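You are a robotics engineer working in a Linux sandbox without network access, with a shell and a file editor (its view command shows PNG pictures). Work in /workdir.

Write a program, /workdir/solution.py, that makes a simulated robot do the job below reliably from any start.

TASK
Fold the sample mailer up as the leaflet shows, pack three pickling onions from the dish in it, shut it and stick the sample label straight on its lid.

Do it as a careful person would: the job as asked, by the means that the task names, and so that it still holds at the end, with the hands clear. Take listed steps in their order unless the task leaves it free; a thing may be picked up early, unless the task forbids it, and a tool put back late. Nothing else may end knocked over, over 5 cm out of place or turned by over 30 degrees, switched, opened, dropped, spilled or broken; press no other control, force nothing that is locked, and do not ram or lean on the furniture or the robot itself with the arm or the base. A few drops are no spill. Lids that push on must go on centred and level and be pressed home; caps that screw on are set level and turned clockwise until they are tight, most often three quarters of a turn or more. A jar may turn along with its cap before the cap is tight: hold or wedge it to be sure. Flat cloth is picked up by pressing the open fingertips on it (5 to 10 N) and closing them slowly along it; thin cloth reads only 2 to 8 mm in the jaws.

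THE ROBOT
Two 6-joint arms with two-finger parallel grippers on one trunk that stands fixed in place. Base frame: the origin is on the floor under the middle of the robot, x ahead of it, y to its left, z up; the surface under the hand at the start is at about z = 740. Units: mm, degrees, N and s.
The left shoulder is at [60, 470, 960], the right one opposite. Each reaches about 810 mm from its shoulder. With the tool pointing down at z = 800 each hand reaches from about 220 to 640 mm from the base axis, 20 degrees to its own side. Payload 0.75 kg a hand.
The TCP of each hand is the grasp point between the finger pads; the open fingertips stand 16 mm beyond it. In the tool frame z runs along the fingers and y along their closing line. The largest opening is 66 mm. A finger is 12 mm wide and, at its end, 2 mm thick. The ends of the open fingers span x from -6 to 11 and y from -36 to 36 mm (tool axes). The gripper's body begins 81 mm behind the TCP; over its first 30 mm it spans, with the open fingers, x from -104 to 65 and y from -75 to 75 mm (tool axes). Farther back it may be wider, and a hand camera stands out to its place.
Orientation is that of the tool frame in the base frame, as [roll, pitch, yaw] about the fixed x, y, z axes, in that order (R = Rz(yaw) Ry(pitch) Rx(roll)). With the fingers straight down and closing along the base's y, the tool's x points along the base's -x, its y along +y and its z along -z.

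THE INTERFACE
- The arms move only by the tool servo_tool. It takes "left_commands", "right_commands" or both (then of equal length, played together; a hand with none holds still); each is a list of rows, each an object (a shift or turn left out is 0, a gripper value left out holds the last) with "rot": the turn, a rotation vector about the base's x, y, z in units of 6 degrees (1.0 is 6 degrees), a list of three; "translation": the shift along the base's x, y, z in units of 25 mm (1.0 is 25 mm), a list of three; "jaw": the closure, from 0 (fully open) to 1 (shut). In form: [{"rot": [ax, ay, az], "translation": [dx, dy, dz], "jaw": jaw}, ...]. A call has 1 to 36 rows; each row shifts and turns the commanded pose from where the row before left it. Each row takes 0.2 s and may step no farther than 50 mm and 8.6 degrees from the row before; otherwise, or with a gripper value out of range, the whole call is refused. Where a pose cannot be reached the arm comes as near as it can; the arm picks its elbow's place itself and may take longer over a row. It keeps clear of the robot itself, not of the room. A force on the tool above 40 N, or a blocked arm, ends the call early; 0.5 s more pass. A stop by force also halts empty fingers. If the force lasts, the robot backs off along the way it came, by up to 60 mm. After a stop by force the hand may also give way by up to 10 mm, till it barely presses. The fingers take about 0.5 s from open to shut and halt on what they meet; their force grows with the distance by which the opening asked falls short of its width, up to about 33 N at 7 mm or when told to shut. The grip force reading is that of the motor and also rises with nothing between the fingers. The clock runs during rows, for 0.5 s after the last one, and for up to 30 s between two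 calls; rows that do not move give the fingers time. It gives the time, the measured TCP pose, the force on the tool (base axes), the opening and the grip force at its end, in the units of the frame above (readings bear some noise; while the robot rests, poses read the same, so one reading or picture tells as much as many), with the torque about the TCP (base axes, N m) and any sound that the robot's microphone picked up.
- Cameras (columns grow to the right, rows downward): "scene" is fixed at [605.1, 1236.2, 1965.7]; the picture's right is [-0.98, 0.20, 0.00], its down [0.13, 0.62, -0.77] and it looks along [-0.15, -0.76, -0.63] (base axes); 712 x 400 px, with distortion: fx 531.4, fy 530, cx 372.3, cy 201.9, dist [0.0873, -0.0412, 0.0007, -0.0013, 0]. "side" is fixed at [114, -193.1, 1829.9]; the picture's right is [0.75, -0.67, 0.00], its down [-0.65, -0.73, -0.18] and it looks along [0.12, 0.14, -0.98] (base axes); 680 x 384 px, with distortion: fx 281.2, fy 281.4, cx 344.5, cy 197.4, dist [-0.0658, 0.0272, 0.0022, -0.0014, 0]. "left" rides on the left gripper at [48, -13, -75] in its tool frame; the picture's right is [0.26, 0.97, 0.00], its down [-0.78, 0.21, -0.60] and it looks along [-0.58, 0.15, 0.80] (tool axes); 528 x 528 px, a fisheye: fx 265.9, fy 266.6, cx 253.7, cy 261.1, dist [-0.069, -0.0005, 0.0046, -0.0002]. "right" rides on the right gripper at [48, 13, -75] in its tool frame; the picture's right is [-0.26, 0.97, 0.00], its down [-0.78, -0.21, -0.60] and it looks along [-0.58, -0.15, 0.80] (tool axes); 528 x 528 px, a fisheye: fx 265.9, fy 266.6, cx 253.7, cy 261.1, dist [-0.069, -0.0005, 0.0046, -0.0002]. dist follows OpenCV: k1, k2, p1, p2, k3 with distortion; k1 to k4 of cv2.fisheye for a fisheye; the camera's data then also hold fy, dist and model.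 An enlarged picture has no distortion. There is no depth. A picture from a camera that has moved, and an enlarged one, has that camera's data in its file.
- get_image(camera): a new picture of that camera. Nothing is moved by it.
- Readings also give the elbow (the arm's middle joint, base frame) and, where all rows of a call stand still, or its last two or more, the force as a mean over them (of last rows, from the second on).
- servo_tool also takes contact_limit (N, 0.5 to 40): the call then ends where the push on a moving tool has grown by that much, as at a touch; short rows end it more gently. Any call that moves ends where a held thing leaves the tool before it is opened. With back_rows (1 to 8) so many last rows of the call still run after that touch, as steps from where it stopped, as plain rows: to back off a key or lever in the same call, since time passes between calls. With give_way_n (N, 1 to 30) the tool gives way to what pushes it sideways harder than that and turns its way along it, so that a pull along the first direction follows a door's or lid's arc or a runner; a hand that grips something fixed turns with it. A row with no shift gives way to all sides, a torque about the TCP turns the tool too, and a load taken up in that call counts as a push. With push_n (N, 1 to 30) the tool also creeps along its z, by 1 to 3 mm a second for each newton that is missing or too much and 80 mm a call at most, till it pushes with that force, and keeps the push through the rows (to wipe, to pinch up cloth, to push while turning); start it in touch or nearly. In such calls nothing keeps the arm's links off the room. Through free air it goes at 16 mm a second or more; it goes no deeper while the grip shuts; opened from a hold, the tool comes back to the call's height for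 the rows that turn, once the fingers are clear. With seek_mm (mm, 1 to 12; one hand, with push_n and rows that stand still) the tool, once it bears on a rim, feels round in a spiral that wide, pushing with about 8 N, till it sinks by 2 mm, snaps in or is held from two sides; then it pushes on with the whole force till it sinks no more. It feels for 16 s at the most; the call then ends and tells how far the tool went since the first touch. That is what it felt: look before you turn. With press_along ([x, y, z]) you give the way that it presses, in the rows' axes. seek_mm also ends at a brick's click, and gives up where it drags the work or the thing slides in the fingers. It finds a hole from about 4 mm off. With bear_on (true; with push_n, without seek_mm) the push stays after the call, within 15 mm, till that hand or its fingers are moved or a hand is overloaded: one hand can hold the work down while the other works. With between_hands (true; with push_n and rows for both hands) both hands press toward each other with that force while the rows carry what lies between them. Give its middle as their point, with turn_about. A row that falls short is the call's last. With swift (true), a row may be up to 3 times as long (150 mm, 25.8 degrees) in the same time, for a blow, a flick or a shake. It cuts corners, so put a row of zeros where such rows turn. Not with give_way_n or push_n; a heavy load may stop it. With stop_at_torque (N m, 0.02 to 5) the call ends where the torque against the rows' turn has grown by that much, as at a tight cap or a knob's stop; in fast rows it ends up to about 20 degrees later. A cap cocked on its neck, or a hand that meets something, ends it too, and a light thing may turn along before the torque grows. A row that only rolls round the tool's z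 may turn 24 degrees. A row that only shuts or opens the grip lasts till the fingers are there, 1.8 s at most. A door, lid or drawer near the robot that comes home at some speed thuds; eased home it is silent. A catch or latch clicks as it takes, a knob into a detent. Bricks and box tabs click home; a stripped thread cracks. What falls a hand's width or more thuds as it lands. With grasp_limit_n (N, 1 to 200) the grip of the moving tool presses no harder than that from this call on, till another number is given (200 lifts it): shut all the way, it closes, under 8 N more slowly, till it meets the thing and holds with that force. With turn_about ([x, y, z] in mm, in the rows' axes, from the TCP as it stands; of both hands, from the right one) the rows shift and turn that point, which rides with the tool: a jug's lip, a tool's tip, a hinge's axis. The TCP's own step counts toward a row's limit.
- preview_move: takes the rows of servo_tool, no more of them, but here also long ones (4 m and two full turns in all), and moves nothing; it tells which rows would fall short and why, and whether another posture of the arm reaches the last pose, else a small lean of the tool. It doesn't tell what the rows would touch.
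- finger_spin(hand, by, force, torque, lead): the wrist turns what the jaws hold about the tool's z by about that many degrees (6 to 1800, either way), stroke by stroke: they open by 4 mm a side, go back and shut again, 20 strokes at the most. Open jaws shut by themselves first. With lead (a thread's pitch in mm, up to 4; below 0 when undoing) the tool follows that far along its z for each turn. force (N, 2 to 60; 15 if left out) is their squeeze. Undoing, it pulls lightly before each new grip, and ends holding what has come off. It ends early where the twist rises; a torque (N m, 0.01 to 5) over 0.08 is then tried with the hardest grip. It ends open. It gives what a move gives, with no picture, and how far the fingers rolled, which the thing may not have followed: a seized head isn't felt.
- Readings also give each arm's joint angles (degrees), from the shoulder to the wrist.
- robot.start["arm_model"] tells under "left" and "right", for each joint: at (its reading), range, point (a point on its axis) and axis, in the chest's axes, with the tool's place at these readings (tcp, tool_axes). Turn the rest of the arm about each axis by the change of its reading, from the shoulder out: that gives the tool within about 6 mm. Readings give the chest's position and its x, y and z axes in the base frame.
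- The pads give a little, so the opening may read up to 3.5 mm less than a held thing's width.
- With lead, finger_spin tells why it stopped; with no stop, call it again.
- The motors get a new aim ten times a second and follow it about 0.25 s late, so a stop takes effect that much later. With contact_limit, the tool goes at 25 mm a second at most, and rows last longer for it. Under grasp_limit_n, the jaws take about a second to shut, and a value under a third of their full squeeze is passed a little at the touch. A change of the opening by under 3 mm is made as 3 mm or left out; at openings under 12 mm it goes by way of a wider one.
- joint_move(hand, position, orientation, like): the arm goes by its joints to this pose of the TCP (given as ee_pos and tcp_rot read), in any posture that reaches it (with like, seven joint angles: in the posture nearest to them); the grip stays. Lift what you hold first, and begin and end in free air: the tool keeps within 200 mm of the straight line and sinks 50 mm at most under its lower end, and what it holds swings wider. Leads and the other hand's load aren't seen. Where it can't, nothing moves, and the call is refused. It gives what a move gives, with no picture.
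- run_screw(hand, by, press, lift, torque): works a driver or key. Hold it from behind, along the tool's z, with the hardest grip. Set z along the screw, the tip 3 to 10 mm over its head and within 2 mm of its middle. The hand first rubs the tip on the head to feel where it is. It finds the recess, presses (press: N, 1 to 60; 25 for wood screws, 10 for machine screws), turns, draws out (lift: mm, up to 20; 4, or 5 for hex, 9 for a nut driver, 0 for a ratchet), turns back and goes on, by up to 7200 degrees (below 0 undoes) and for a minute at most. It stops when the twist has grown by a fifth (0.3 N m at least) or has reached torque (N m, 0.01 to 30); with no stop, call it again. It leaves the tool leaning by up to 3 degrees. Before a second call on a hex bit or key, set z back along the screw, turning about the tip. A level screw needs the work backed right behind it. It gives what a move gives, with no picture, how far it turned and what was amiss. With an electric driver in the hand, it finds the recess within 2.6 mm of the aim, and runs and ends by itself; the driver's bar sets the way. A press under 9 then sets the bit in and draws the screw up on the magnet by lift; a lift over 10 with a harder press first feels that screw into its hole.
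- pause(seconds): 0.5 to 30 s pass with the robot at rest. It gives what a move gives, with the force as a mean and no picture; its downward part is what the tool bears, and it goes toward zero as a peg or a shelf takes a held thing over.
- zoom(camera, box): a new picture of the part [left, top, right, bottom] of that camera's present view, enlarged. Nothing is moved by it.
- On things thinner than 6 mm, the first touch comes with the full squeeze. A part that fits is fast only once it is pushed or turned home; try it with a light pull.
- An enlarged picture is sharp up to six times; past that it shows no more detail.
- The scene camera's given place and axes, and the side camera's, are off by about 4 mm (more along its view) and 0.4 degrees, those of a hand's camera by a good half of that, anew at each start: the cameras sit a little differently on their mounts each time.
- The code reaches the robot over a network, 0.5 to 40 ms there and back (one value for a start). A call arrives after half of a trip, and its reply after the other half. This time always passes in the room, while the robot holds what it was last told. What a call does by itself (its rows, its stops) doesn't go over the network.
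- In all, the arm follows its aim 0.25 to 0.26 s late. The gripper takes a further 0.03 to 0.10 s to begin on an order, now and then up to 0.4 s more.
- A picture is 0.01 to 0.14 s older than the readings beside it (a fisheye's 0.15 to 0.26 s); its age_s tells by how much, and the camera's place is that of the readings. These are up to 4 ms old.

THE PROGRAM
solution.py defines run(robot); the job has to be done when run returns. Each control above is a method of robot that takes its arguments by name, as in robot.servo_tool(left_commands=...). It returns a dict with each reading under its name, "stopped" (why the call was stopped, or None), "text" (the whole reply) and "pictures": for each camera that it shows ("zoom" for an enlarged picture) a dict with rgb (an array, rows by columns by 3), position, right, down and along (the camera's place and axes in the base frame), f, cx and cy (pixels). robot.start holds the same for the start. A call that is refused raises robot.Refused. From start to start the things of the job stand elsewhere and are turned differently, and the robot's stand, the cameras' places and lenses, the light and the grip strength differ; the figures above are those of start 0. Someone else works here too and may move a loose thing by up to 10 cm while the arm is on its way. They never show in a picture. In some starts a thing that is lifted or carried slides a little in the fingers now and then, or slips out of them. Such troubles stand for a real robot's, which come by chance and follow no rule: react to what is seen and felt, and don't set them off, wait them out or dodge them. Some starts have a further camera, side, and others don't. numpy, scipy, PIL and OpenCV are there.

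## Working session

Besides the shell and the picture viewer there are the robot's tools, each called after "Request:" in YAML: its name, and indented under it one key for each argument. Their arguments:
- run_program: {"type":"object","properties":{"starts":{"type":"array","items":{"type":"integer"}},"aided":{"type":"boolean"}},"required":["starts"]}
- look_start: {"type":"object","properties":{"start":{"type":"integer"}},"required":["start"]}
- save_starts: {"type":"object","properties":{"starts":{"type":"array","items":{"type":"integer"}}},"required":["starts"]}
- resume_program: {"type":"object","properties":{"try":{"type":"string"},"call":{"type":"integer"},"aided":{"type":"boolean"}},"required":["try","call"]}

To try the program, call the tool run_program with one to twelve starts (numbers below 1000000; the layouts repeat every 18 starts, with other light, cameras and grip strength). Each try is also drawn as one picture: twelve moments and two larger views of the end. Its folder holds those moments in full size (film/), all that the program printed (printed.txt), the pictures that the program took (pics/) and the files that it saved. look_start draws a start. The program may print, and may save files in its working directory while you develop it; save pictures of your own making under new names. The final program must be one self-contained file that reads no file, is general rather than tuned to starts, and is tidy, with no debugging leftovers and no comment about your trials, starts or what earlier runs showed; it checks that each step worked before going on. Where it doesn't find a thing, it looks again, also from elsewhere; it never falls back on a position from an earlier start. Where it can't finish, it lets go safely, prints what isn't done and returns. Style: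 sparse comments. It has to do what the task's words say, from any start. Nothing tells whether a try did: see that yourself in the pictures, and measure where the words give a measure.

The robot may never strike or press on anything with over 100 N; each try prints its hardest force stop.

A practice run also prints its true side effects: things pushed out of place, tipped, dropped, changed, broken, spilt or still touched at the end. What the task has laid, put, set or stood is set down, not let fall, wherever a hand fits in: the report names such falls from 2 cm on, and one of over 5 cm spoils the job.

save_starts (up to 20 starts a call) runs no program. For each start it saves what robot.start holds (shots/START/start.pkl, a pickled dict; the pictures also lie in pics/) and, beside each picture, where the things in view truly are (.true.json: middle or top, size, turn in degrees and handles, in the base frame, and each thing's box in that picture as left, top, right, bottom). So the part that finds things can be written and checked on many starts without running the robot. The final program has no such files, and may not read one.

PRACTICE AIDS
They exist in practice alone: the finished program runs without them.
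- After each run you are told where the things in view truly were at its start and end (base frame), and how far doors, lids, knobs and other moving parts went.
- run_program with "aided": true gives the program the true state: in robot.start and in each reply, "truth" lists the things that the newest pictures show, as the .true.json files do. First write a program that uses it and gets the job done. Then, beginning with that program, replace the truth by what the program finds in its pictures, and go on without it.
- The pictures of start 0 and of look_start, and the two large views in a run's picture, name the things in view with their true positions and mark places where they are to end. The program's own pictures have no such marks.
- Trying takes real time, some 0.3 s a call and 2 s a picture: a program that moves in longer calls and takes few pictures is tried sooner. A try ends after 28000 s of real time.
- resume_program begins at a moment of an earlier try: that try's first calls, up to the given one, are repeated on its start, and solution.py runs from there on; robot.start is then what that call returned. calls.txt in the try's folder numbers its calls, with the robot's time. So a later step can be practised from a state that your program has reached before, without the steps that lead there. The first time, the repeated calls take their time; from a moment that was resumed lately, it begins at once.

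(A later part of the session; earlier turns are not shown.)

```bash
cd /workdir && cat exp/dev.py strip.py; cat src/a_head.py; sed -n 1,223p src/e_arm.py
```

```text
import pickle, os
LOG = None
def log(*a):
    global LOG
    if LOG is None:
        LOG = open('log.txt', 'w')
    print(*[np.round(x,1) if isinstance(x,(float,np.floating)) else x for x in a], file=LOG, flush=True)
np.set_printoptions(precision=1, suppress=True, linewidth=200)
TRUE_NAMES = {'front wall':'front','back wall':'back','lid':'lid','tuck flap':'tuck'}
for _s,_S in (('left','L'),('right','R')):
    for _a,_b in (('outer wall','outer'),('wall top','top'),('inner wall','inner'),('front ear','frontear'),('back ear','backear'),('lid wing','wing')):
        TRUE_NAMES[_s+' '+_a]=_b+_S
def truth(reply):
    out={}
    for t in reply.get('truth',[]):
        if t['name']=='sample mailer': out['at']=(*t['centre'],t['yaw'],t['tilt']);out['tilt']=t['tilt']
        elif 'now' in t: out[TRUE_NAMES[t['name'][14:]]]=t['now']
    return out
def snap(g,tag,P=None,size=260,cams=('scene',),say=False):
    from PIL import Image
    out={}
    for cam in cams:
        if cam in ('left','right'):
            r=g.robot.get_image(camera=cam);im=r['pictures'][cam]['rgb']
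        else:
            v=View(g.views[cam]);c=v.project(P);s=size*v.f[0]/np.linalg.norm(P-v.T[:3,3])
            h,w=v.rgb.shape[:2]
            box=[max(0,c[0]-s*.7),max(0,c[1]-s*.5),min(w,c[0]+s*.7),min(h,c[1]+s*.5)]
            r=g.robot.zoom(camera=cam,box=[int(b) for b in box]);im=r['pictures']['zoom']['rgb']
        im=np.ascontiguousarray(im);cv2.putText(im,tag,(5,18),0,.6,(255,255,0),1,cv2.LINE_AA)
        snap.n=getattr(snap,'n',0)+1
        os.makedirs('snap',exist_ok=True);Image.fromarray(im).save(f'snap/{snap.n:03d}_{tag}_{cam}.png')
        out.update(truth(r))
    if say: log('  ',tag,out)
    return out
def save(g,M,name):
    r=g.robot;g.robot=None
    def flat(o): return {k:v for k,v in o.__dict__.items()}
    pickle.dump(dict(views=g.views,M=flat(M),src={k:flat(v) for k,v in g.sources.items()}),open(name+'.pkl','wb'))
    g.robot=r;log('saved',name,'t',g.reply['time'])
def restore(robot,path):
    d=pickle.load(open(path,'rb'))
    g=Rig.__new__(Rig);g.robot=robot;g.clicks=0;g.views=d['views'];g.sources={}
    for k,v in d['src'].items():
        c=Hand if k in('left','right') else FixedCamera
        o=c.__new__(c);o.__dict__.update(v);g.sources[k]=o
    g.left,g.right=g.sources['left'],g.sources['right'];g.hands=(g.left,g.right)
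    M=Mailer(0,0,0);M.__dict__.update(d['M']);M.angles.setdefault('tilt',0.0);g.fixed={n:View(p) for n,p in g.views.items() if n not in('left','right')}
    g.wait()
    return g,M
TIP=vec(2,0,17)
def tipat(M,p,z,x,tip=TIP):
    R=aim(vec(*z),vec(*x));return M.T@pose(R,vec(*p)-R@tip)
def tip(M,h,tip=TIP): return apply(inv(M.T)@h.T,tip)
def mf(M,h): return M.T[:3,:3].T@h.force
def follow(g,M,T0):
    """dev: shift M by the true change of place since T0 (truth 'at')"""
    a=truth(g.reply).get('at')
    if a is None: return T0
    M.place=M.place+vec(a[0]-T0[0],a[1]-T0[1],a[3]-T0[3]);return a
BODY={'rail':((-25,-77,-112),(25,77,-82)),'cam':((40,-32,-100),(65,32,-75)),'lump':((-104,-27,-150),(-30,27,-105)),'wrist':((-35,-35,-235),(35,35,-112))}
def _pts(lo,hi):
    g=np.stack(np.meshgrid(*[np.linspace(a,b,max(2,int((b-a)/12)+1)) for a,b in zip(lo,hi)],indexing='ij'),-1).reshape(-1,3)
    return g[np.any((g==lo)|(g==hi),1)]
BPTS=np.vstack([_pts(*b) for b in BODY.values()])
def bdist(T,P):
    q=apply(inv(T),P);best=(1e9,'',0)
    for n,(lo,hi) in BODY.items():
        d=np.maximum(lo-q,q-hi);d=np.linalg.norm(np.maximum(d,0),axis=1)+np.minimum(d.max(1),0)
        if d.min()<best[0]: best=(d.min(),n,d.argmin())
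    return best
def near_things(b,limit=12):
    g=b.rig;out=[];M=b.mailer.copy();M.angles.update({k:v for k,v in getattr(b,'seen',{}).items() if k!='at'})
    F=M.frames()[EDGE_PANEL];E=np.einsum('kij,kj->ki',F[:,:3,:3],EDGE_AT)+F[:,:3,3]
    for h in g.hands:
        P=apply(h.T,BPTS);n=h.name[0]
        d=np.maximum(P[:,0]-175,np.maximum(P[:,2]-850,805-P[:,2])).min()
        if d<limit: out.append(f'{n}:platform {d:.0f}')
        if P[:,2].min()-TABLE<limit: out.append(f'{n}:table {P[:,2].min()-TABLE:.0f}')
        d,part,k=bdist(h.T,E)
        if d<limit: out.append(f'{n}:{part}-{list(PANELS)[EDGE_PANEL[k]]} {d:.0f}')
    d=bdist(g.left.T,apply(g.right.T,BPTS))
    if d[0]<40: out.append(f'hands {d[0]:.0f}')
    return ' '.join(out)
def rep(b,tag,*names,pic=None,cams=('scene',),size=330):
    """dev: log truth; pic -> snapshot"""
    if not hasattr(b,'seen'): b.seen={}
    b.seen.update(truth(b.rig.reply))
    if 'side' in b.rig.views and names and getattr(b,'fresh',0): b.seen.update(truth(b.rig.robot.get_image(camera='side')))
    if pic is not None: b.seen.update(snap(b.rig,tag,apply(b.mailer.T,pic),size,cams))
    log(tag,' '.join(f'{n[:1] if len(n)<7 else n}{b.seen.get(n,np.nan):.0f}' for n in names),'at',[int(a) for a in b.seen.get('at',[])[:4] if not 700<a<800],near_things(b))
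def sync(b):
    """dev: place the model by the truth"""
    for c in ('scene','side'):
        if c in b.rig.views: b.seen.update(truth(b.rig.robot.get_image(camera=c)))
    a=b.seen['at'];b.mailer.place=vec(a[0],a[1],a[3])+b.bias
    b.mailer.angles.update({k:v for k,v in b.seen.items() if k!='at'})
def load(robot,path,cls):
    g,M=restore(robot,path);b=cls(g,M);b.seen={}
    d=pickle.load(open(path,'rb'))
    b.bias=d.get('bias',0);b.__dict__.update(d.get('extra',{}))
    begin(b)
    if not b.around: b.around={'dish':box_points((250,250,740),(450,300,786)),'feeder':box_points((290,-500,740),(420,-395,816)),'leaflet':box_points((620,-150,740),(660,150,950))}
    return b
def keep(b,name):
    save(b.rig,b.mailer,name);d=pickle.load(open(name+'.pkl','rb'));d['bias']=0
    d['extra']={k:v for k,v in b.__dict__.items() if k not in('rig','mailer','seen','bias')};pickle.dump(d,open(name+'.pkl','wb'))
def where(b,h,tag,T=None,pic=None):
    T=h.aimed if T is None else T
    t=truth(b.rig.reply);at=t.pop('at',[])
    log('   ',tag,'err',b.mailer.T[:3,:3].T@(h.T-T)[:3,3],'w',h.width,'g',b.rig.reply.get(h.name+'_grasp_force'),[int(a) for a in at],' '.join(f'{k}={v:.0f}' for k,v in t.items() if abs(v)>1.5 and k[:3] in('inn','top','out','win')))
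    if getattr(b,'pics',0): snap(b.rig,tag,h.T[:3,3],90,b.pics)
def ears(b):
    r=b.rig.robot.get_image(camera='side' if 'side' in b.rig.views else 'scene')
    log('   ears',{t['name'][14:-4]:(t['centre'][2]-740,t['now']) for t in r['truth'] if t['name'].endswith(' ear')})
def close_up(b,cam,P,half,tag):
    from PIL import Image
    g=b.rig;s=g.shot(cam);P=apply(b.mailer.T,P);c=s.project(P);r=half*s.f[0]/np.linalg.norm(P-s.T[:3,3])
    rr=g.robot.zoom(camera=cam,box=[int(max(0,c[0]-r)),int(max(0,c[1]-r)),int(min(527,c[0]+r)),int(min(527,c[1]+r))]);im=np.ascontiguousarray(rr['pictures']['zoom']['rgb'])
    cv2.putText(im,tag,(5,18),0,.6,(255,255,0),1,cv2.LINE_AA);snap.n=getattr(snap,'n',0)+1
    os.makedirs('snap',exist_ok=True);Image.fromarray(im).save(f'snap/{snap.n:03d}_{tag}_{cam}.png')
def sounds(g): return [l for l in g.reply['text'].split('\n') if 'sound' in l.lower() or 'click' in l]
def heard(r):
    if r.get('heard'): log('HEARD',r['heard'])
    for k,v in r.items():
        if 'short' in k or 'reach' in k or 'note' in k: log('SHORT',k,str(v)[:200])
    heard.keys=getattr(heard,'keys',set());new=set(r)-heard.keys
    if new and heard.keys: log('KEYS',{k:str(r[k])[:150] for k in new})
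    heard.keys|=set(r)

FRESH={}
def seen(r):
    FRESH.update(truth(r));return r
def looked(b,shots,names):
    M=b.mailer;t=dict(FRESH);FRESH.clear();a=t.get('at');looked.n=getattr(looked,'n',0)+1
    if not hasattr(b,'seen'): b.seen={}
    b.seen.update(t)
    import traceback;st=[f.name for f in traceback.extract_stack() if f.filename.endswith('solution.py')]
    off=[f'{k}={M.angles[k]:.0f}/{t.get(k,np.nan):.0f}'+(f'~{M.doubt[k]:.0f}' if k in names else '') for k in M.angles if k in names or abs(M.angles[k]-t.get(k,M.angles[k]))>5]
    log(f'look{looked.n}',st[-3],M.place.round().astype(int),'err',M.place-vec(a[0],a[1],a[3]) if a else '?','sup %.0f'%M.support,*off)
    os.makedirs('looks',exist_ok=True)
    pickle.dump(dict(M=M.__dict__,t=t,shots=[{k:(cv2.imencode('.png',v)[1] if k=='rgb' else v) for k,v in s.__dict__.items() if k in('rgb','T','f','c','k','fisheye','start','pivot','basis','sigma','error','given','state')}|{'src':[n for n,v in b.rig.sources.items() if v is s.source][0]} for s in shots],src={k:v.__dict__ for k,v in b.rig.sources.items()}),open(f'looks/{looked.n}.pkl','wb'))
def trace():
    import traceback,sys
    return '>'.join(f.name for f in traceback.extract_tb(sys.exc_info()[2])[1:])
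TIMES={}
class Timed:
    def __init__(s,r): s.r=r;s.start=r.start;s.Refused=r.Refused
    def __getattr__(s,n):
        import time
        def f(**k):
            t=time.time();out=getattr(s.r,n)(**k);e=TIMES.setdefault(n,[0,0]);e[0]+=1;e[1]+=time.time()-t;return out
        return f
def begin(b):
    import time
    b.rig.views=getattr(b.rig,'views',None) or b.rig.robot.start['pictures'];b.seen={};b.rig.robot=Timed(b.rig.robot);begin.t=time.time()
def times():
    import time
    log('TIMES %.0f cpu %.0f'%(time.time()-begin.t,time.process_time()),{k:(n,round(t)) for k,(n,t) in TIMES.items()})
def mark(b,step):
    name=getattr(step,'__name__',None) or step.func.__name__+suffix(step.args[0])
    b.n=getattr(b,'n',0)+1;log('==',b.n,name);keep(b,'s%d'%b.n)
def finish(b):
    times();log('END t',b.rig.reply['time']);label_state(b,'end',b.mailer.T)
    log(b.seen);snap(b.rig,'end',apply(b.mailer.T,(0,0,50)),300,tuple(b.rig.fixed))
def label_state(b,tag,F):
    h=b.rig.right
    t=[t for c in ('right','left','scene') for t in b.rig.robot.get_image(camera=c).get('truth',[]) if t['name']=='sample label'][:1]
    log('  label',tag,F[:3,:3].T@(h.T-h.aimed)[:3,3],h.width,[(apply(inv(F),k['centre']),round(wrap(k['yaw']-np.degrees(np.arctan2(F[1,0],F[0,0])))),k['tilt'],k['foot_top_z']) for k in t],near_things(b))
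def wrap(a): return (a+180)%360-180
import re,glob,ast,sys
s=''.join(open(f).read() for f in sorted(glob.glob('/workdir/src/*.py')))
DEV={'log','rep','where','heard','looked','mark','begin','finish','label_state'}
t=ast.parse(s);drop=set()
for n in ast.walk(t):
    if isinstance(n,ast.Expr) and isinstance(n.value,ast.Call) and getattr(n.value.func,'id','') in DEV: drop|=set(range(n.lineno,n.end_lineno+1))
    if isinstance(n,ast.Assign) and getattr(n.targets[0],'id','')=='N' and isinstance(n.value,ast.Tuple) and "'" in s.split('\n')[n.lineno-1]: drop|=set(range(n.lineno,n.end_lineno+1))
L=s.split('\n')
for n in ast.walk(t):
    if isinstance(n,ast.For) and all(k in drop for k in range(n.body[0].lineno,n.end_lineno+1)): drop|=set(range(n.lineno,n.end_lineno+1))
s='\n'.join(l for k,l in enumerate(L,1) if k not in drop and not l.rstrip().endswith('#dev'))
s=re.sub(r'seen\((self\.robot\..*)\)\["pictures"\]',r'\1["pictures"]',s)
s=s.rstrip('\n')+'\n'
t=ast.parse(s)
# unused names
import builtins
glob_names=set(dir(builtins))
for n in t.body:
    if isinstance(n,(ast.FunctionDef,ast.ClassDef)): glob_names.add(n.name)
    elif isinstance(n,(ast.Import,ast.ImportFrom)): glob_names|={(a.asname or a.name) for a in n.names}
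    else: glob_names|={x.id for x in ast.walk(n) if isinstance(x,ast.Name) and isinstance(x.ctx,ast.Store)}
loads=[x.id for x in ast.walk(t) if isinstance(x,ast.Name) and isinstance(x.ctx,ast.Load)]
attrs={x.attr for x in ast.walk(t) if isinstance(x,ast.Attribute) and isinstance(x.ctx,ast.Load)}
for g in glob_names-set(dir(builtins))-set(loads)-{'run'}: print('unused global',g)
for a in {x.attr for x in ast.walk(t) if isinstance(x,ast.Attribute) and isinstance(x.ctx,ast.Store)}-attrs: print('unused attr',a)
def check(f):
    st={x.id for x in ast.walk(f) if isinstance(x,ast.Name) and isinstance(x.ctx,ast.Store)}|{a.arg for x in ast.walk(f) if isinstance(x,ast.arguments) for a in x.args+x.kwonlyargs+[y for y in(x.vararg,x.kwarg) if y]}|{x.name for x in ast.walk(f) if isinstance(x,(ast.FunctionDef,ast.ExceptHandler)) and x is not f and x.name}
    ld={x.id for x in ast.walk(f) if isinstance(x,ast.Name) and isinstance(x.ctx,ast.Load)}
    for u in st-ld-{'_','self'}: print('unused',f.name,u)
    for u in ld-st-glob_names: print('UNDEFINED',f.name,u)
for n in t.body:
    if isinstance(n,ast.FunctionDef): check(n)
    if isinstance(n,ast.ClassDef):
        for m in n.body:
            if isinstance(m,ast.FunctionDef):
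                check(m)
                if m.name not in attrs and m.name!='__init__': print('unused method',m.name)
open('/workdir/final.py','w').write(s);print(len(s.split('\n')),'lines; longest',max(map(len,s.split('\n'))))
"""Fold the sample mailer, pack three onions in it, shut it and label it."""
import re
from contextlib import suppress
from functools import partial

import cv2
import numpy as np
from scipy import ndimage
from scipy.sparse.csgraph import dijkstra
from scipy.spatial.transform import Rotation

TABLE = 740.0
X, Y, Z = np.eye(3)


class Failed(Exception):
    pass


class OutOfReach(Failed):
    pass


class Moved(Failed):
    pass


class Lost(Moved):
    pass


def vec(*a):
    return np.array(a, float)


def unit(v):
    v = np.asarray(v, float)
    return v / np.linalg.norm(v)


def turn(axis, degrees):
    return Rotation.from_rotvec(unit(axis) * np.radians(degrees)).as_matrix()


def rotvec(R):
    return np.degrees(Rotation.from_matrix(R).as_rotvec())


def from_rotvec(v):
    return Rotation.from_rotvec(np.radians(v)).as_matrix()


def pose(R=np.eye(3), p=(0, 0, 0)):
    T = np.eye(4)
    T[:3, :3], T[:3, 3] = R, p
    return T


def apply(T, P):
    return np.asarray(P, float) @ T[:3, :3].T + T[:3, 3]


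def inv(T):
    return pose(T[:3, :3].T, -T[:3, :3].T @ T[:3, 3])


def sin(a):
    return np.sin(np.radians(a))


def cos(a):
    return np.cos(np.radians(a))


def aim(z, x):
    """Tool axes with the fingers along z and the camera's side toward x."""
    z = unit(z)
    x = unit(x - np.dot(x, z) * z)
    return np.column_stack([x, np.cross(z, x), z])


JOINTS = (0, 1, 3, 4, 5, 6)
STIFFNESS = vec(1.3, 4.0, 4.5, 0.7, 2.6, 0.15)  # N m a degree


class FixedCamera:
    """A room camera's error of place and aim."""

    def __init__(self):
        self.errors, self.white = np.zeros(6), None
        self.spread = np.diag(np.repeat([5.0, 0.4], 3) ** 2)

    def state(self):
        return None

    def camera(self, given, state):
        T = shifted(given, self.errors)
        return T, T[:3, 3], np.eye(6)


class Hand:
    """One arm: its readings, its last command, and the model of where it truly is."""

    def __init__(self, name, start):
        self.name, self.side = name, 1 if name == "left" else -1
        model = start["arm_model"][name]
        chest = vec(*start["chest position"])
        self.at = np.array(model["at"])[list(JOINTS)]
        self.range = np.array(model["range"])[list(JOINTS)]
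        self.points = np.array(model["point"])[list(JOINTS)] + chest
        self.axes = np.array([unit(model["axis"][j]) for j in JOINTS])
        axes = Rotation.from_matrix(np.array(model["tool_axes"]).T).as_matrix()
        self.home = pose(axes, model["tcp"] + chest)
        self.update(start)
        self.jaw = 0.0
        # A joint rests short of its command: by its play in the way it last went, and by its sag.
        self.lag = vec(0.18, 0.7, 0.4, 0.16, 0.18, 0.12, 0.66, 0.53, 0.38, 0.38, 0.2, 0.7, 0.4)
        self.lag_spread = np.diag(np.r_[np.zeros(6), 0.03 + 0.12 * self.lag] ** 2)
        self.restart()
        # Joint offsets, then the shift and turn of the camera on its mount.
        self.errors, self.white = np.zeros(12), None
        self.spread = np.diag(vec(0.6, 0.8, 0.8, 2.5, 2.5, 3.5, 2.5, 2.5, 2.5, 0.25, 0.25, 0.25) ** 2)
        self.local = np.zeros(6)

    def update(self, reply):
        n = self.name
        R = Rotation.from_euler("xyz", reply[n + "_tcp_rot"], degrees=True).as_matrix()
        self.read = pose(R, reply[n + "_ee_pos"])
        self.q = np.array(reply[n + "_joint angles"], float)[list(JOINTS)]
        self.force = vec(*reply[n + "_ft_force"])
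        self.width = reply[n + "_gripper_width"]

    def restart(self):
        """At the start and after a stop, the command is the one that keeps the arm where it is."""
        self.goal, self.bend, self.lean, self.push = self.q.copy(), np.zeros(6), np.zeros(6), np.zeros(3)
        self.command = self.chain(self.q + self.lag_terms(self.q) @ self.lag)[0]
        self.lag_spread[:6, :6] += np.diag([2, 2, 3, 0.8, 0.5, 0.2]) ** 2

    def step(self, q, jaw, push):
        """The servo row that brings the arm to these joint angles, pushing with that force."""
        bend = self.deflection(q, push)
        self.lean = np.clip(self.lean + (q + bend - self.goal - self.bend) / 0.15, -1, 1)
        self.goal, self.bend, self.jaw, self.push = q, bend, jaw, push
        d = difference(self.chain(q + bend + self.lag_terms(q) @ self.lag)[0], self.command)
        d /= max(1, np.linalg.norm(d[:3]) / 49, np.linalg.norm(d[3:]) / 8.5)
        self.command = shifted(self.command, d)
        return {"translation": (d[:3] / 25).tolist(), "rot": (d[3:] / 6).tolist(), "jaw": float(jaw)}

    def lag_terms(self, q):
        T, axes, points = self.chain(q)
        weight = T[:3, 3] - 120 * T[:3, 2]
        levers = ((1, (weight - points[1]) / 400), (2, (weight - points[2]) / 300),
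                  (1, (points[2] - points[1]) / 300), (3, T[:3, 2]), (4, T[:3, 2]))
        A = np.hstack([np.diag(self.lean), np.zeros((6, 7))])
        for k, (j, lever) in enumerate(levers):
            A[j, 6 + k] = axes[j] @ np.cross(lever, Z)
        for j in (1, 2):
            A[j, 10 + j] = self.lean[j] * (abs(A[j, 5 + j]) - 1)
        return A

    def learn_lag(self, drift):
        """Refines the lag, and where the command really lies, from a hand at rest in free air."""
        J, P = self.jacobian(self.q)[1], self.lag_spread
        P[:3, :3] += np.eye(3) * drift ** 2
        H = np.hstack([-np.eye(6), J @ self.lag_terms(self.q)])
        H[3:, 3:6] = -self.read[:3, :3]
        noise = J @ np.diag((0.25 + self.lag[:6] * (1 - np.abs(self.lean))) ** 2) @ J.T + 0.01 * np.eye(6)
        gain = P @ H.T @ np.linalg.inv(H @ P @ H.T + noise)
        step = gain @ (difference(self.command, self.read) - H[:, 6:] @ self.lag)
        self.lag_spread = P - gain @ H @ P
        self.lag = self.lag + step[6:]
        self.command = shifted(self.command, np.r_[step[:3], self.read[:3, :3] @ step[3:6]])

    def chain(self, q):
        """Tool pose, and each joint's axis and point, at these joint angles."""
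        T, axes, points = np.eye(4), [], []
        turns = Rotation.from_rotvec(self.axes * np.radians(q - self.at)[:, None]).as_matrix()
        for R, a, p in zip(turns, self.axes, self.points):
            axes.append(T[:3, :3] @ a)
            points.append(apply(T, p))
            T = T @ pose(R, p - R @ p)
        return T @ self.home, np.array(axes), np.array(points)

    def jacobian(self, q):
        T, axes, points = self.chain(q)
        return T, np.vstack([np.radians(np.cross(axes, T[:3, 3] - points)).T, axes.T])

    def state(self):
        return self.q.copy(), self.read.copy()

    def corrected(self, q, read):
        return self.chain(q + self.errors[:6])[0] @ inv(self.chain(q)[0]) @ read

    def camera(self, given, state):
        """True camera pose, the TCP, and how both change with each calibration error."""
        tool = self.corrected(*state)
        T = tool @ shifted(np.eye(4), self.errors[6:]) @ inv(state[1]) @ given
        J = self.jacobian(state[0] + self.errors[:6])[1]
        return T, tool[:3, 3], np.hstack([J, np.kron(np.eye(2), tool[:3, :3])])

    @property
    def T(self):
        """Where the tool truly is."""
        return shifted(self.corrected(self.q, self.read), self.local)

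    @property
    def aimed(self):
        """Where the tool is meant to be."""
        return shifted(self.chain(self.goal + self.errors[:6])[0], self.local)

    def deflection(self, q, force):
        return np.degrees(self.jacobian(q)[1][:3].T @ force) / 1000 / STIFFNESS

    def solve(self, target, q, offset=0.0):
        """Joint angles near q that give this pose, and by how much they miss it."""
        scale = vec(1, 1, 1, 3, 3, 3)
        for _ in range(30):
            T, J = self.jacobian(q)
            e = difference(target, T) * scale
            if np.abs(e).max() < 0.05:
                break
            J = J * scale[:, None]
            step = np.linalg.solve(J.T @ J + 0.01 * np.eye(6), J.T @ e)
            q = np.clip(q + step / max(1, np.abs(step).max() / 15), *(self.range.T + [[3], [-3]] + offset))
        return q, np.abs(e).max()

    def posture(self, target):
        """Joint angles for a pose, with the elbow up and the wrist bent down."""
        for roll in (0, 110, -110):
            q, miss = self.solve(shifted(target, -self.local), vec(40, 20, 80, 0, 70, roll), self.errors[:6])
            if miss < 1.5 and q[4] > 0:
                return q - self.errors[:6]
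        raise OutOfReach(f"the {self.name} hand can't reach {np.round(target[:3, 3])}")

    def rows_between(self, a, b):
        poses = [self.chain(q)[0] for q in np.linspace(a, b, 7)]
        d = np.array([difference(A, B) for A, B in zip(poses, poses[1:])]) * 6
        return int(max(*np.linalg.norm(d[:, :3], axis=1) / 32, *np.linalg.norm(d[:, 3:], axis=1) / 7.5)) + 1

    def route(self, end, jaw, things):
        """Postures by way of which the gripper gets to `end` well clear of these points."""
        def room(q):
            return clearance(self.chain(q + self.errors[:6])[0], min(jaw, self.jaw), things)

        nodes = [self.goal, end]
        stops = [self.posture(pose(aim(-Z, -X), vec(1, self.side, 1) * at))[:3]
                 for at in ((330, 260, 900), (290, 150, 900), (330, 330, 980), (300, 60, 960), (420, 300, 900))]
        for q in nodes[:2]:
            T = self.chain(q)[0]
            aside = [self.solve(shifted(T, d), q) for d in (45 * Z, 100 * Z, -60 * T[:3, 2], 70 * self.side * Y)]
            nodes += [p for p, miss in aside if miss < 1.5] + [np.r_[stop, q[3:]] for stop in stops]
        need = [min(25, room(q) - 2) for q in nodes[:2]] + [25] * len(nodes)
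        cost = np.array([[3 + np.abs((a - b) * (1, 1, 1, 0.5, 0.5, 0.5)).max() for b in nodes] for a in nodes])
        checked = set()
        while True:
            towards, path = dijkstra(cost, indices=1, return_predecessors=True)[1], [0]
            while path[-1] != 1:
                path.append(towards[path[-1]])
            legs = {(min(leg), max(leg)) for leg in zip(path, path[1:])} - checked
            if not legs:
                return [nodes[k] for k in path[1:]]
            for i, j in legs:
                least = min(room(q) for q in np.linspace(nodes[i], nodes[j], 2 * self.rows_between(nodes[i], nodes[j]) + 1))
                cost[i, j] = cost[j, i] = cost[i, j] + 3 * max(0, min(need[i], need[j]) - least) ** 2 + 1e4 * (least <= 0)
            checked |= legs


def hull(jaw):
    """The gripper as boxes in its tool frame: rail, camera, motor, wrist and three parts of the fingers."""
    half = 33 * (1 - jaw)
    return np.array([[(-25, -77, -112), (25, 77, -82)], [(40, -25, -100), (65, 25, -75)],
                     [(-104, -27, -150), (-30, 27, -105)], [(-35, -35, -235), (35, 35, -112)],
                     [(-27, -half - 38, -82), (31, half + 38, -45)], [(-20, -half - 25, -45), (24, half + 25, -15)],
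                     [(-12, -half - 13, -15), (16, half + 13, 16)]], float)


def box_points(low, high, step=22):
    axes = [np.linspace(a, b, int((b - a) / step) + 2) for a, b in zip(low, high)]
    grid = np.stack(np.meshgrid(*axes), -1).reshape(-1, 3)
    return grid[np.any((grid == low) | (grid == high), 1)]


def clearance(T, jaw, points):
    """How near a gripper at this pose comes to the points or the table."""
    boxes = hull(jaw)
    q = apply(inv(T), points[np.linalg.norm(points - apply(T, -100 * Z), axis=1) < 200])[:, None]
    gaps = np.linalg.norm(np.maximum(np.maximum(boxes[:, 0] - q, q - boxes[:, 1]), 0), axis=2)
    return min(gaps.min(initial=50), T[2, 3] + (boxes * T[2, :3]).min(1).sum(1).min() - TABLE)


def difference(A, B):
    return np.r_[A[:3, 3] - B[:3, 3], rotvec(A[:3, :3] @ B[:3, :3].T)]


def shifted(T, d):
    d = np.asarray(d, float)
    R = T[:3, :3] if len(d) == 3 else from_rotvec(d[3:]) @ T[:3, :3]
    return pose(R, T[:3, 3] + d[:3])


def between(A, B, t):
    return shifted(A, difference(B, A) * t)
```

```bash
cd /workdir && ls runs | tail -14; grep -v "touch\|^  *edge\|^  *seat\|^bring" runs/145_start208/log.txt | awk '/== .* earsR/{f=1} f' | cut -c1-190 | head -70
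```

```text
143_start142
144_start142
145_start198
145_start199
145_start200
145_start201
145_start202
145_start203
145_start205
145_start208
145_start209
145_start210
145_start213
145_start214
== 6 earsR
saved s6 t 459.4
look26 confirm [378  28 -90] err [-4.3 -0.1 -0.3] sup 520
frontearR frontearR144 f87 b79 at [382, 28, -90] 
look27 ear [378  27 -90] err [-3.8 -0.5 -0.4] sup 470 front=78/86 frontearR=87/80
backearR backearR159 f86 b82 at [382, 28, -90] r:cam-frontearR 6
look28 ear [378  27 -90] err [-4.4 -0.8 -0.4] sup 390 front=78/83
look29 find_mailer [377  29 -90] err [-4.4 -1.  -0.3] sup 680 front=82/nan~1 back=81/nan~0 backearR=89/86~5 frontearR=87/68~8
== 7 side_wallL
saved s7 t 523.6
look30 confirm [376  29 -90] err [-4.7 -1.4 -0.4] sup 475 frontearR=87/68
    top 55 True err [-6.6  0.5 -1.7] w 55.9 g 3.7 [382, 31, 741, -90, 0] innerL=12 topL=13 outerL=2
    top err [-5.3  0.8 -0.1] w 55.5 g 1.6 [382, 31, 741, -90, 0] innerL=17 topL=49
look31 loosen [378  30 -91] err [-4.4 -1.4 -0.7] sup 352 frontearR=87/68 topL=12/19~5 innerL=10/3~6
swept o75 t34 i9 at [382, 31, -90] 
look32 loosen [378  30 -91] err [-3.8 -1.3 -0.6] sup 256 front=82/83~1 back=81/82~0 frontearR=87/68 outerL=34/nan~2 topL=12/21 innerL=12/5~4
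nudged 88 f87 b82 at [382, 31, -90] 
nudged 88 f87 b88 at [382, 31, -90] l:cam-innerL -0 r:cam-lid 10
look33 right_up [378  30 -91] err [-3.6 -0.5 -0.8] sup 307 front=83/87~2 back=88/88~0 frontearR=87/68 topL=12/21 innerL=12/5
nudged 92 f90 b88 at [382, 30, -90] r:cam-lid 10
look34 right_up [378  29 -91] err [-4.2 -0.5 -0.8] sup 274 front=84/90~2 back=88/88~0 frontearR=87/68 topL=12/21
nudged 95 f92 b88 at [382, 30, -90] r:cam-lid 10
look35 right_up [378  30 -91] err [-4.1 -0.4 -0.8] sup 264 front=84/91~3 back=88/88~0 frontearR=87/68 topL=12/21
out o33 t21 i5 f91 b88 at [382, 30, -90] r:cam-lid 10
up o90 t25 i5 f91 b88 at [382, 30, -90] r:cam-lid 10
   brk [ 1.8 -0.6  1.5] o90 t36 i6 f91 b88 at [382, 30, -90] r:cam-lid 10
   brk [ 1.8 -0.6  2. ] o90 t53 i8 f91 b88 at [382, 30, -90] r:cam-lid 10
   brk [ 1.5 -2.   2.3] o90 t76 i8 f91 b88 at [382, 30, -90] r:cam-lid 10
   brk [ 2.4 -2.3  1.7] o90 t99 i8 f91 b88 at [382, 30, -90] r:cam-lid 10
   brk [ 4.3 -1.7  4.8] o90 t99 i13 f91 b88 at [382, 30, -90] r:cam-lid 10
break o90 t99 i13 f91 b88 at [382, 30, -90] r:cam-lid 10
wide o90 t99 i44 f91 b88 at [382, 30, -90] r:cam-lid 10 hands 31
pinch 22 o89 t87 i79 f91 b88 at [382, 31, -90] r:cam-lid 10 hands 32
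pinch 8.7 g20 o90 t72 i108 f91 b87 at [382, 31, -90] hands 28
drag 8.7 [ 0.3 -2.3 17.5] [-2.6 -1.8 -1.8] o90 t72 i108 f91 b87 at [382, 31, -90] hands 28
drag 8.7 [-4.1  3.1 24.5] [-2.4 -1.7  1.2] o90 t79 i101 f91 b87 at [382, 31, -90] hands 28
HEARD click, click
KEYS {'heard': 'click, click'}
drag 8.7 [-8.2  9.3 29.2] [-2.5 -1.4  4.2] o90 t81 i100 f91 b87 at [382, 31, -90] r:cam-lid 11 hands 28
eased 26 o90 t81 i98 f91 b88 at [382, 31, -90] r:cam-lid 11 hands 33
off o90 t81 i98 f91 b88 at [382, 31, -90] r:cam-lid 11
up o90 t81 i98 f91 b88 at [382, 31, -90] r:cam-lid 11
ridge [ 2.1 -1.3 16.4] o90 t88 i92 f91 b88 at [382, 31, -90] r:cam-lid 10
look36 find_mailer [376  28 -90] err [-4.  -0.7 -0.4] sup 617 front=90/nan~1 back=88/nan~0 frontearR=87/68 outerL=88/90~1 topL=88/88~5 innerL=98/nan~6
== 8 side_wallR
saved s8 t 688.4
look37 confirm [377  29 -91] err [-3.2 -0.3 -0.6] sup 365
look38 side_wall [385  61 -90] err [-3.1 -0.4 -0.4] sup 261
    top 46 True err [ 6.7  4.4 -2.1] w 46.4 g 3.1 [389, 62, 741, -89, 0] innerL=92 outerL=90 topL=89 innerR=14 topR=14
    top err [ 2.8  1.7 -3.2] w 26.6 g 1.0 [389, 62, 741, -89, 0] innerL=92 outerL=90 topL=89 innerR=14 topR=55 outerR=7
look39 loosen [386  63 -90] err [-2.8  0.8 -0.9] sup 208 topR=12/23~5 innerR=10/2~6 frontearR=87/68
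swept o0 t23 i2 at [389, 63, -89] 
look40 loosen [387  64 -90] err [-2.4  0.6 -0.8] sup 249 outerR=2/nan~1 innerR=21/nan~4
out o-1 t38 i1 f88 b88 at [389, 63, -89] 
up o11 t97 i10 f88 b88 at [389, 63, -89] 
   brk [ 1.5  1.4 -3.2] o10 t106 i10 f88 b88 at [389, 63, -89] 
   brk [ 2.3  1.1 -5.4] o7 t114 i10 f88 b88 at [389, 63, -89] 
   brk [ 3.8 -0.5 -6.5] o4 t118 i10 f88 b88 at [389, 63, -89] 
   brk [ 3.9 -2.  -7.2] o2 t120 i10 f88 b88 at [389, 63, -89] 
   brk [ 4.5 -1.7 -6.8] o1 t121 i9 f88 b88 at [389, 63, -89] 
break o1 t121 i9 f88 b88 at [389, 63, -89] 
wide o-0 t156 i19 f88 b88 at [389, 63, -89] r:lump-lid 11
pinch 22 o-3 t156 i18 f88 b88 at [389, 63, -89] 
pinch 2.3 g22 o-1 t139 i8 f88 b88 at [385, 60, -90] hands 32
TROUBLE a side wall has not rolled over side_wall>roll>tuck_in
look41 withdraw [384  60 -91] err [-1.5 -0.7 -0.3] sup 199 outerR=94/nan~2 topR=84/nan~8 innerR=22/6~8 frontearR=87/80
look42 find_mailer [384  60 -92] err [-2.3 -0.7 -0.7] sup 299 outerR=1/0~2 topR=79/88~5 innerR=17/6~6
== 9 side_wallR
saved s9 t 785.6
look43 confirm [383  61 -91] err [-3.4 -0.5 -0.3] sup 281 innerR=17/6 wingR=-1/4
```

```bash
cd /workdir && grep -v "touch\|^bring" runs/145_start205/log.txt | cut -c1-190 | head -40; grep -h "label" runs/145_start202/log.txt | cut -c1-200
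```

```text
changed 0.0007
calib [342.2 -22.  -60.1] 2716.9 4.4 (338.0, -23.0, 741.0, -60.0, 0) [-0.5 -0.2  0.5  1.  -2.3  1.4 -2.   2.7  5.5 -0.  -0.  -0. ] [-0.5 -0.3 -0.1  2.2 -0.7 -3.9 -0.7 -2.5  1.7 -0.2 -0.3 -0.
KEYS {'right_mean force': '[1.23, 1.01, -3.73]', 'left_mean force': '[-5.17, 2.85, -0.89]'}
onions [array([277.4, 279.1, 763. ]), array([430.3, 278.6, 763. ]), array([353.5, 278.5, 763. ])]
label [ 342.6 -423.    21. ] 0.7
look1 find_mailer [343 -21 -60] err [4.5 1.6 0. ] sup 974
== 1 raise_back
saved s1 t 42.1
look2 confirm [342 -21 -60] err [ 4.2  1.6 -0.1] sup 539
look3 bring [300 -25 -88] err [ 4.   1.7 -0.4] sup 852
look4 confirm [301 -26 -88] err [ 4.6  1.3 -0.5] sup 574
    edge err [-0.9 -0.4  0. ] w 66.1 g 1.0 [295, -26, 742, -88, 0] 
    seat err [0.3 0.5 0.4] w 61.6 g 3.2 [296, -26, 742, -88, 0] 
    top 45 False err [-13.2  -8.7   3.4] w 21.7 g 0.1 [296, -26, 742, -88, 0] wingR=3
look5 lift_back [301 -25 -88] err [ 5.2  1.  -0.2] sup 495 wingR=4/3~1
    edge err [ 3.6  1.5 -0.2] w 66.1 g 0.2 [296, -26, 742, -88, 0] wingR=3
    seat err [1.9 1.4 0.4] w 59.8 g 3.3 [296, -26, 742, -88, 0] wingR=4
    top 46 False err [-4.9 -1.   4.1] w 25.5 g 0.6 [296, -27, 742, -88, 0] wingR=62
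look6 lift_back [301 -25 -88] err [5.5 1.6 0.2] sup 461 wingR=27/27~2
look7 confirm [299 -24 -88] err [ 4.6  1.1 -0.5] sup 547
first b2 l-0 w0 w27 at [294, -24, -87] l:table 11 l:rail-topL 10
look8 lift_back [298 -23 -87] err [ 3.9  1.3 -0.3] sup 602 back=1/2~0 wingR=28/41
TROUBLE the finger missed the lid raise_back>lift_back
look9 withdraw [291   3 -88] err [ 8.6 -0.2 -0.7] sup 331 back=8/2~1 backearR=1/0~2 wingR=29/40 backearL=0/0~8 tilt=0/6
look10 find_mailer [288   3 -89] err [ 5.1  2.2 -0.6] sup 691 back=0/nan~0 backearR=-1/1~2 backearL=1/1~3
== 2 raise_back
saved s2 t 177.0
look11 confirm [289   3 -89] err [ 6.1  1.6 -0.6] sup 412 wingR=31/40
look12 bring [296 -19 -90] err [ 4.5  1.4 -0.1] sup 634 wingR=31/40
look13 confirm [296 -19 -90] err [ 4.6  0.8 -0. ] sup 513
first b2 l-0 w0 w40 at [290, -19, -90] l:rail-topL 11
look14 lift_back [295 -18 -90] err [ 4.8  0.9 -0. ] sup 607 back=2/2~0 wingR=33/42
TROUBLE the finger missed the lid raise_back>lift_back
look15 withdraw [290   7 -91] err [ 8.4  0.1 -0.6] sup 352 back=9/2~0 backearR=1/0~2 wingR=35/41 backearL=1/0~8 tilt=0/7
look16 find_mailer [289   6 -91] err [ 5.1  2.6 -0.2] sup 686 back=0/nan~0 backearR=-2/1~2 wingR=35/41 backearL=2/1~2
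== 3 raise_back
saved s3 t 259.0
look17 confirm [290   5 -91] err [ 5.9  1.9 -0.2] sup 440
look18 bring [294 -21 -90] err [ 4.1  1.1 -0.3] sup 712
look19 confirm [294 -22 -90] err [ 4.3  0.4 -0.3] sup 552
label [ 310.3 -436.3    5.7] 0.7
== 16 place_label
label [ 310.3 -436.     5.4] 0.8
label [ 310.4 -436.     5.7] 0.8
  label push [-0.5  0.2 -0.2] 64.0 [(array([8.1, 4.2, 5. ]), -90, 17, [814.0, 826.0])] 
  label half [ 0.  -1.   0.2] 64.0 [(array([13. ,  3.7, 14. ]), -90, 17, [815.0, 842.0])] 
  label curl [ 0.9 -0.4 -0.5] 64.0 [(array([26.2,  4.4, 14. ]), -90, 17, [815.0, 842.0])] 
  label shut [ 0.9 -0.2  0.9] 0.0 [(array([34.2,  4.6,  0. ]), -90, 0, [815.0, 815.0])] 
  label off [ 0.8 -0.3  1.1] 0.0 [(array([34.2,  4.6,  0. ]), -90, 0, [815.0, 815.0])] 
look71 lay_label [380 -37 -89] err [-4.4 -6.6 -0.5] sup 427 wingR=90/103 wingL=90/102
  label lay [ 0.5 -0.3  0.3] 0.0 [(array([390.4, -45.6,  75. ]), 5, 0, [815.0, 815.0])] 
  label pulled [0.7 0.9 0.6] 20.3 [(array([390.4, -45.6,  75. ]), 5, 0, [815.0, 815.0])] 
look72 place_label [380 -36 -88] err [-4.5 -5.7 -0.5] sup 659 wingR=90/103 wingL=90/102
== 17 place_label
label [ 566.6 -554.6  -34.6] 0.2
label [ 445.6 -224.3   18. ] 0.0
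label [ 352.6 -263.6   10.8] 0.1
TROUBLE there is no label on the feeder place_label>take_label>find_label
== 18 place_label
label [ 565.8 -553.1  -34.6] 0.2
label [ 436.1 -225.2   16.1] 0.1
label [ 349.3 -266.2   61.2] 0.1
TROUBLE there is no label on the feeder place_label>take_label>find_label
== 19 place_label
label [ 566.4 -555.7  -35. ] 0.2
label [ 435.8 -225.7   16.8] 0.0
label [ 351.3 -265.9   61.2] 0.1
TROUBLE there is no label on the feeder place_label>take_label>find_label
GAVE UP there is no label on the feeder stick>attempt
  label end [ 0.4 -0.9 -0.3] 65.8 [(array([390.2, -46.7,  75. ]), 4, 0, [815.0, 815.0])] 
```

```bash
cd /workdir && for d in runs/145_* runs/13[5-9]_* runs/14[0-4]_*; do if grep -q "label push" $d/log.txt 2>/dev/null; then echo -n "$(basename $d) "; grep -h "^stance\|label \(push\|half\|curl\|shut\|off\)" $d/log.txt | sed -e 's/  label \([a-z]*\) \[[^]]*\] [0-9.]* \[(array(\[\([^]]*\)\]), [-0-9]*, [0-9]*, \[\([0-9]*\).0, \([0-9]*\).0\])\].*/\1(\2|\4)/' | tr -d ' ' | tr '\n' ' '; echo; fi; done | cut -c1-330
```

```text
145_start198 stance16-2.8 push(6.2,-3.4,0.|816) half(10.7,-3.4,11.|837) curl(16.5,-3.,15.|844) shut(18.8,-3.,15.|846) off(57.7,-3.8,88.|948) 
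145_start199 stance16-2.8 push(-5.1,-0.9,0.|816) half(-0.9,-1.1,11.|838) curl(4.4,-0.5,14.|844) shut(7.6,-0.4,15.|846) off(46.9,-1.3,88.|947) 
145_start200 stance16-2.8 push(4.8,5.6,0.|816) half(8.9,5.8,11.|836) curl(14.,6.3,14.|844) shut(16.9,7.1,15.|846) off(55.5,7.2,87.|947) 
145_start201 stance16-2.8 push(0.5,0.1,0.|816) half(5.6,0.4,12.|839) curl(11.7,0.5,15.|845) shut(-0.5,0.3,30.|874) off(55.3,1.2,83.|943) 
145_start202 stance16-2.8 push(8.1,4.2,5.|826) half(13.,3.7,14.|842) curl(26.2,4.4,14.|842) shut(34.2,4.6,0.|815) off(34.2,4.6,0.|815) 
145_start209 stance16-2.8 push(2.8,0.5,5.|824) half(4.,-0.2,14.|842) curl(9.1,0.4,20.|856) shut(13.2,0.7,19.|852) off(56.9,-0.9,97.|956) 
145_start210 stance16-2.8 push(1.,2.6,3.|820) half(4.2,2.6,14.|842) curl(9.6,2.3,20.|855) shut(12.4,3.2,18.|852) off(52.6,2.5,94.|954) 
145_start213 stance16-2.8 push(8.3,2.3,4.|825) half(10.5,1.9,14.|844) curl(15.5,1.8,21.|856) shut(19.1,1.6,17.|849) off(57.5,2.4,90.|950) 
145_start214 stance16-2.8 push(-4.1,2.8,3.|822) half(-1.,2.5,14.|843) curl(3.5,2.7,20.|855) shut(8.,2.9,18.|851) off(46.,2.4,94.|954) 
136_start108 stance16-2.8 push(2.6,-4.9,3.|821) half(6.2,-4.5,14.|842) curl(10.7,-4.6,20.|856) shut(15.2,-4.6,18.|851) off(54.1,-5.3,93.|953) 
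136_start121 stance-3-0.6 push(3.5,-0.7,7.|829) half(7.5,-0.5,13.|841) curl(11.6,-2.2,23.|861) shut(11.5,0.8,19.|853) off(46.6,-0.2,93.|955) 
136_start129 stance16-2.8 push(2.6,1.8,0.|816) half(6.7,2.2,11.|837) curl(11.8,2.5,14.|844) shut(13.9,3.2,15.|845) off(53.2,2.8,88.|948) 
136_start132 stance16-2.8 push(-3.3,-4.3,1.|816) half(1.7,-4.4,12.|839) curl(6.7,-3.5,15.|844) shut(10.7,-5.6,16.|848) off(49.7,-6.3,89.|949) 
137_start144 stance16-2.8 push(6.,-2.8,0.|816) half(9.6,-2.4,11.|837) curl(15.4,-2.,15.|844) shut(18.5,-2.5,16.|846) off(56.5,-2.8,88.|948) 
137_start145 stance16-2.8 push(-4.1,0.5,1.|817) half(-0.,0.3,11.|837) curl(5.3,0.9,15.|844) shut(8.5,1.,16.|846) off(47.8,0.,88.|947) 
137_start146 stance16-2.8 push(5.2,5.3,3.|820) half(8.4,5.2,14.|844) curl(12.5,5.4,20.|856) shut(17.5,5.9,19.|853) off(60.,7.1,94.|953) 
137_start147 stance16-2.8 push(4.9,2.1,4.|823) half(6.9,1.8,14.|844) curl(12.,2.1,20.|855) shut(16.9,1.4,18.|851) off(55.3,1.2,93.|953) 
137_start149 stance16-2.8 push(-3.1,-1.2,0.|816) half(0.5,-1.4,10.|836) curl(5.5,-1.5,14.|843) shut(9.7,-0.9,15.|845) off(48.5,-3.,88.|947) 
137_start150 stance16-2.8 push(-4.3,-5.8,0.|816) half(-0.3,-5.9,11.|836) curl(4.7,-5.,14.|843) shut(7.7,-5.,15.|845) off(47.7,-5.8,86.|946) 
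137_start152 stance16-2.8 push(-3.2,-2.4,1.|816) half(2.2,-2.5,12.|840) curl(6.6,-2.9,15.|844) shut(8.8,-3.1,15.|845) off(48.4,-2.6,89.|948) 
```

```bash
cd /workdir && for n in frontearL backearL frontearR backearR; do echo -n "$n: "; grep -h "^$n " runs/145_*/log.txt runs/13[5-9]_*/log.txt | awk '{print $2}' | sed "s/$n//" | sort -n | tr '\n' ' '; echo; done
```

```text
frontearL: 140 161 162 162 162 163 163 163 163 163 163 163 163 163 164 164 164 164 164 164 165 166 167 167 
backearL: 156 159 160 161 162 162 162 162 162 162 162 162 162 163 163 163 164 164 164 164 165 165 165 
frontearR: 144 160 161 161 161 161 161 161 162 162 162 162 162 162 162 163 163 163 163 164 165 165 166 
backearR: 155 156 157 157 158 158 159 159 160 160 161 161 162 162 162 162 162 163 163 163 163 164 165 
```

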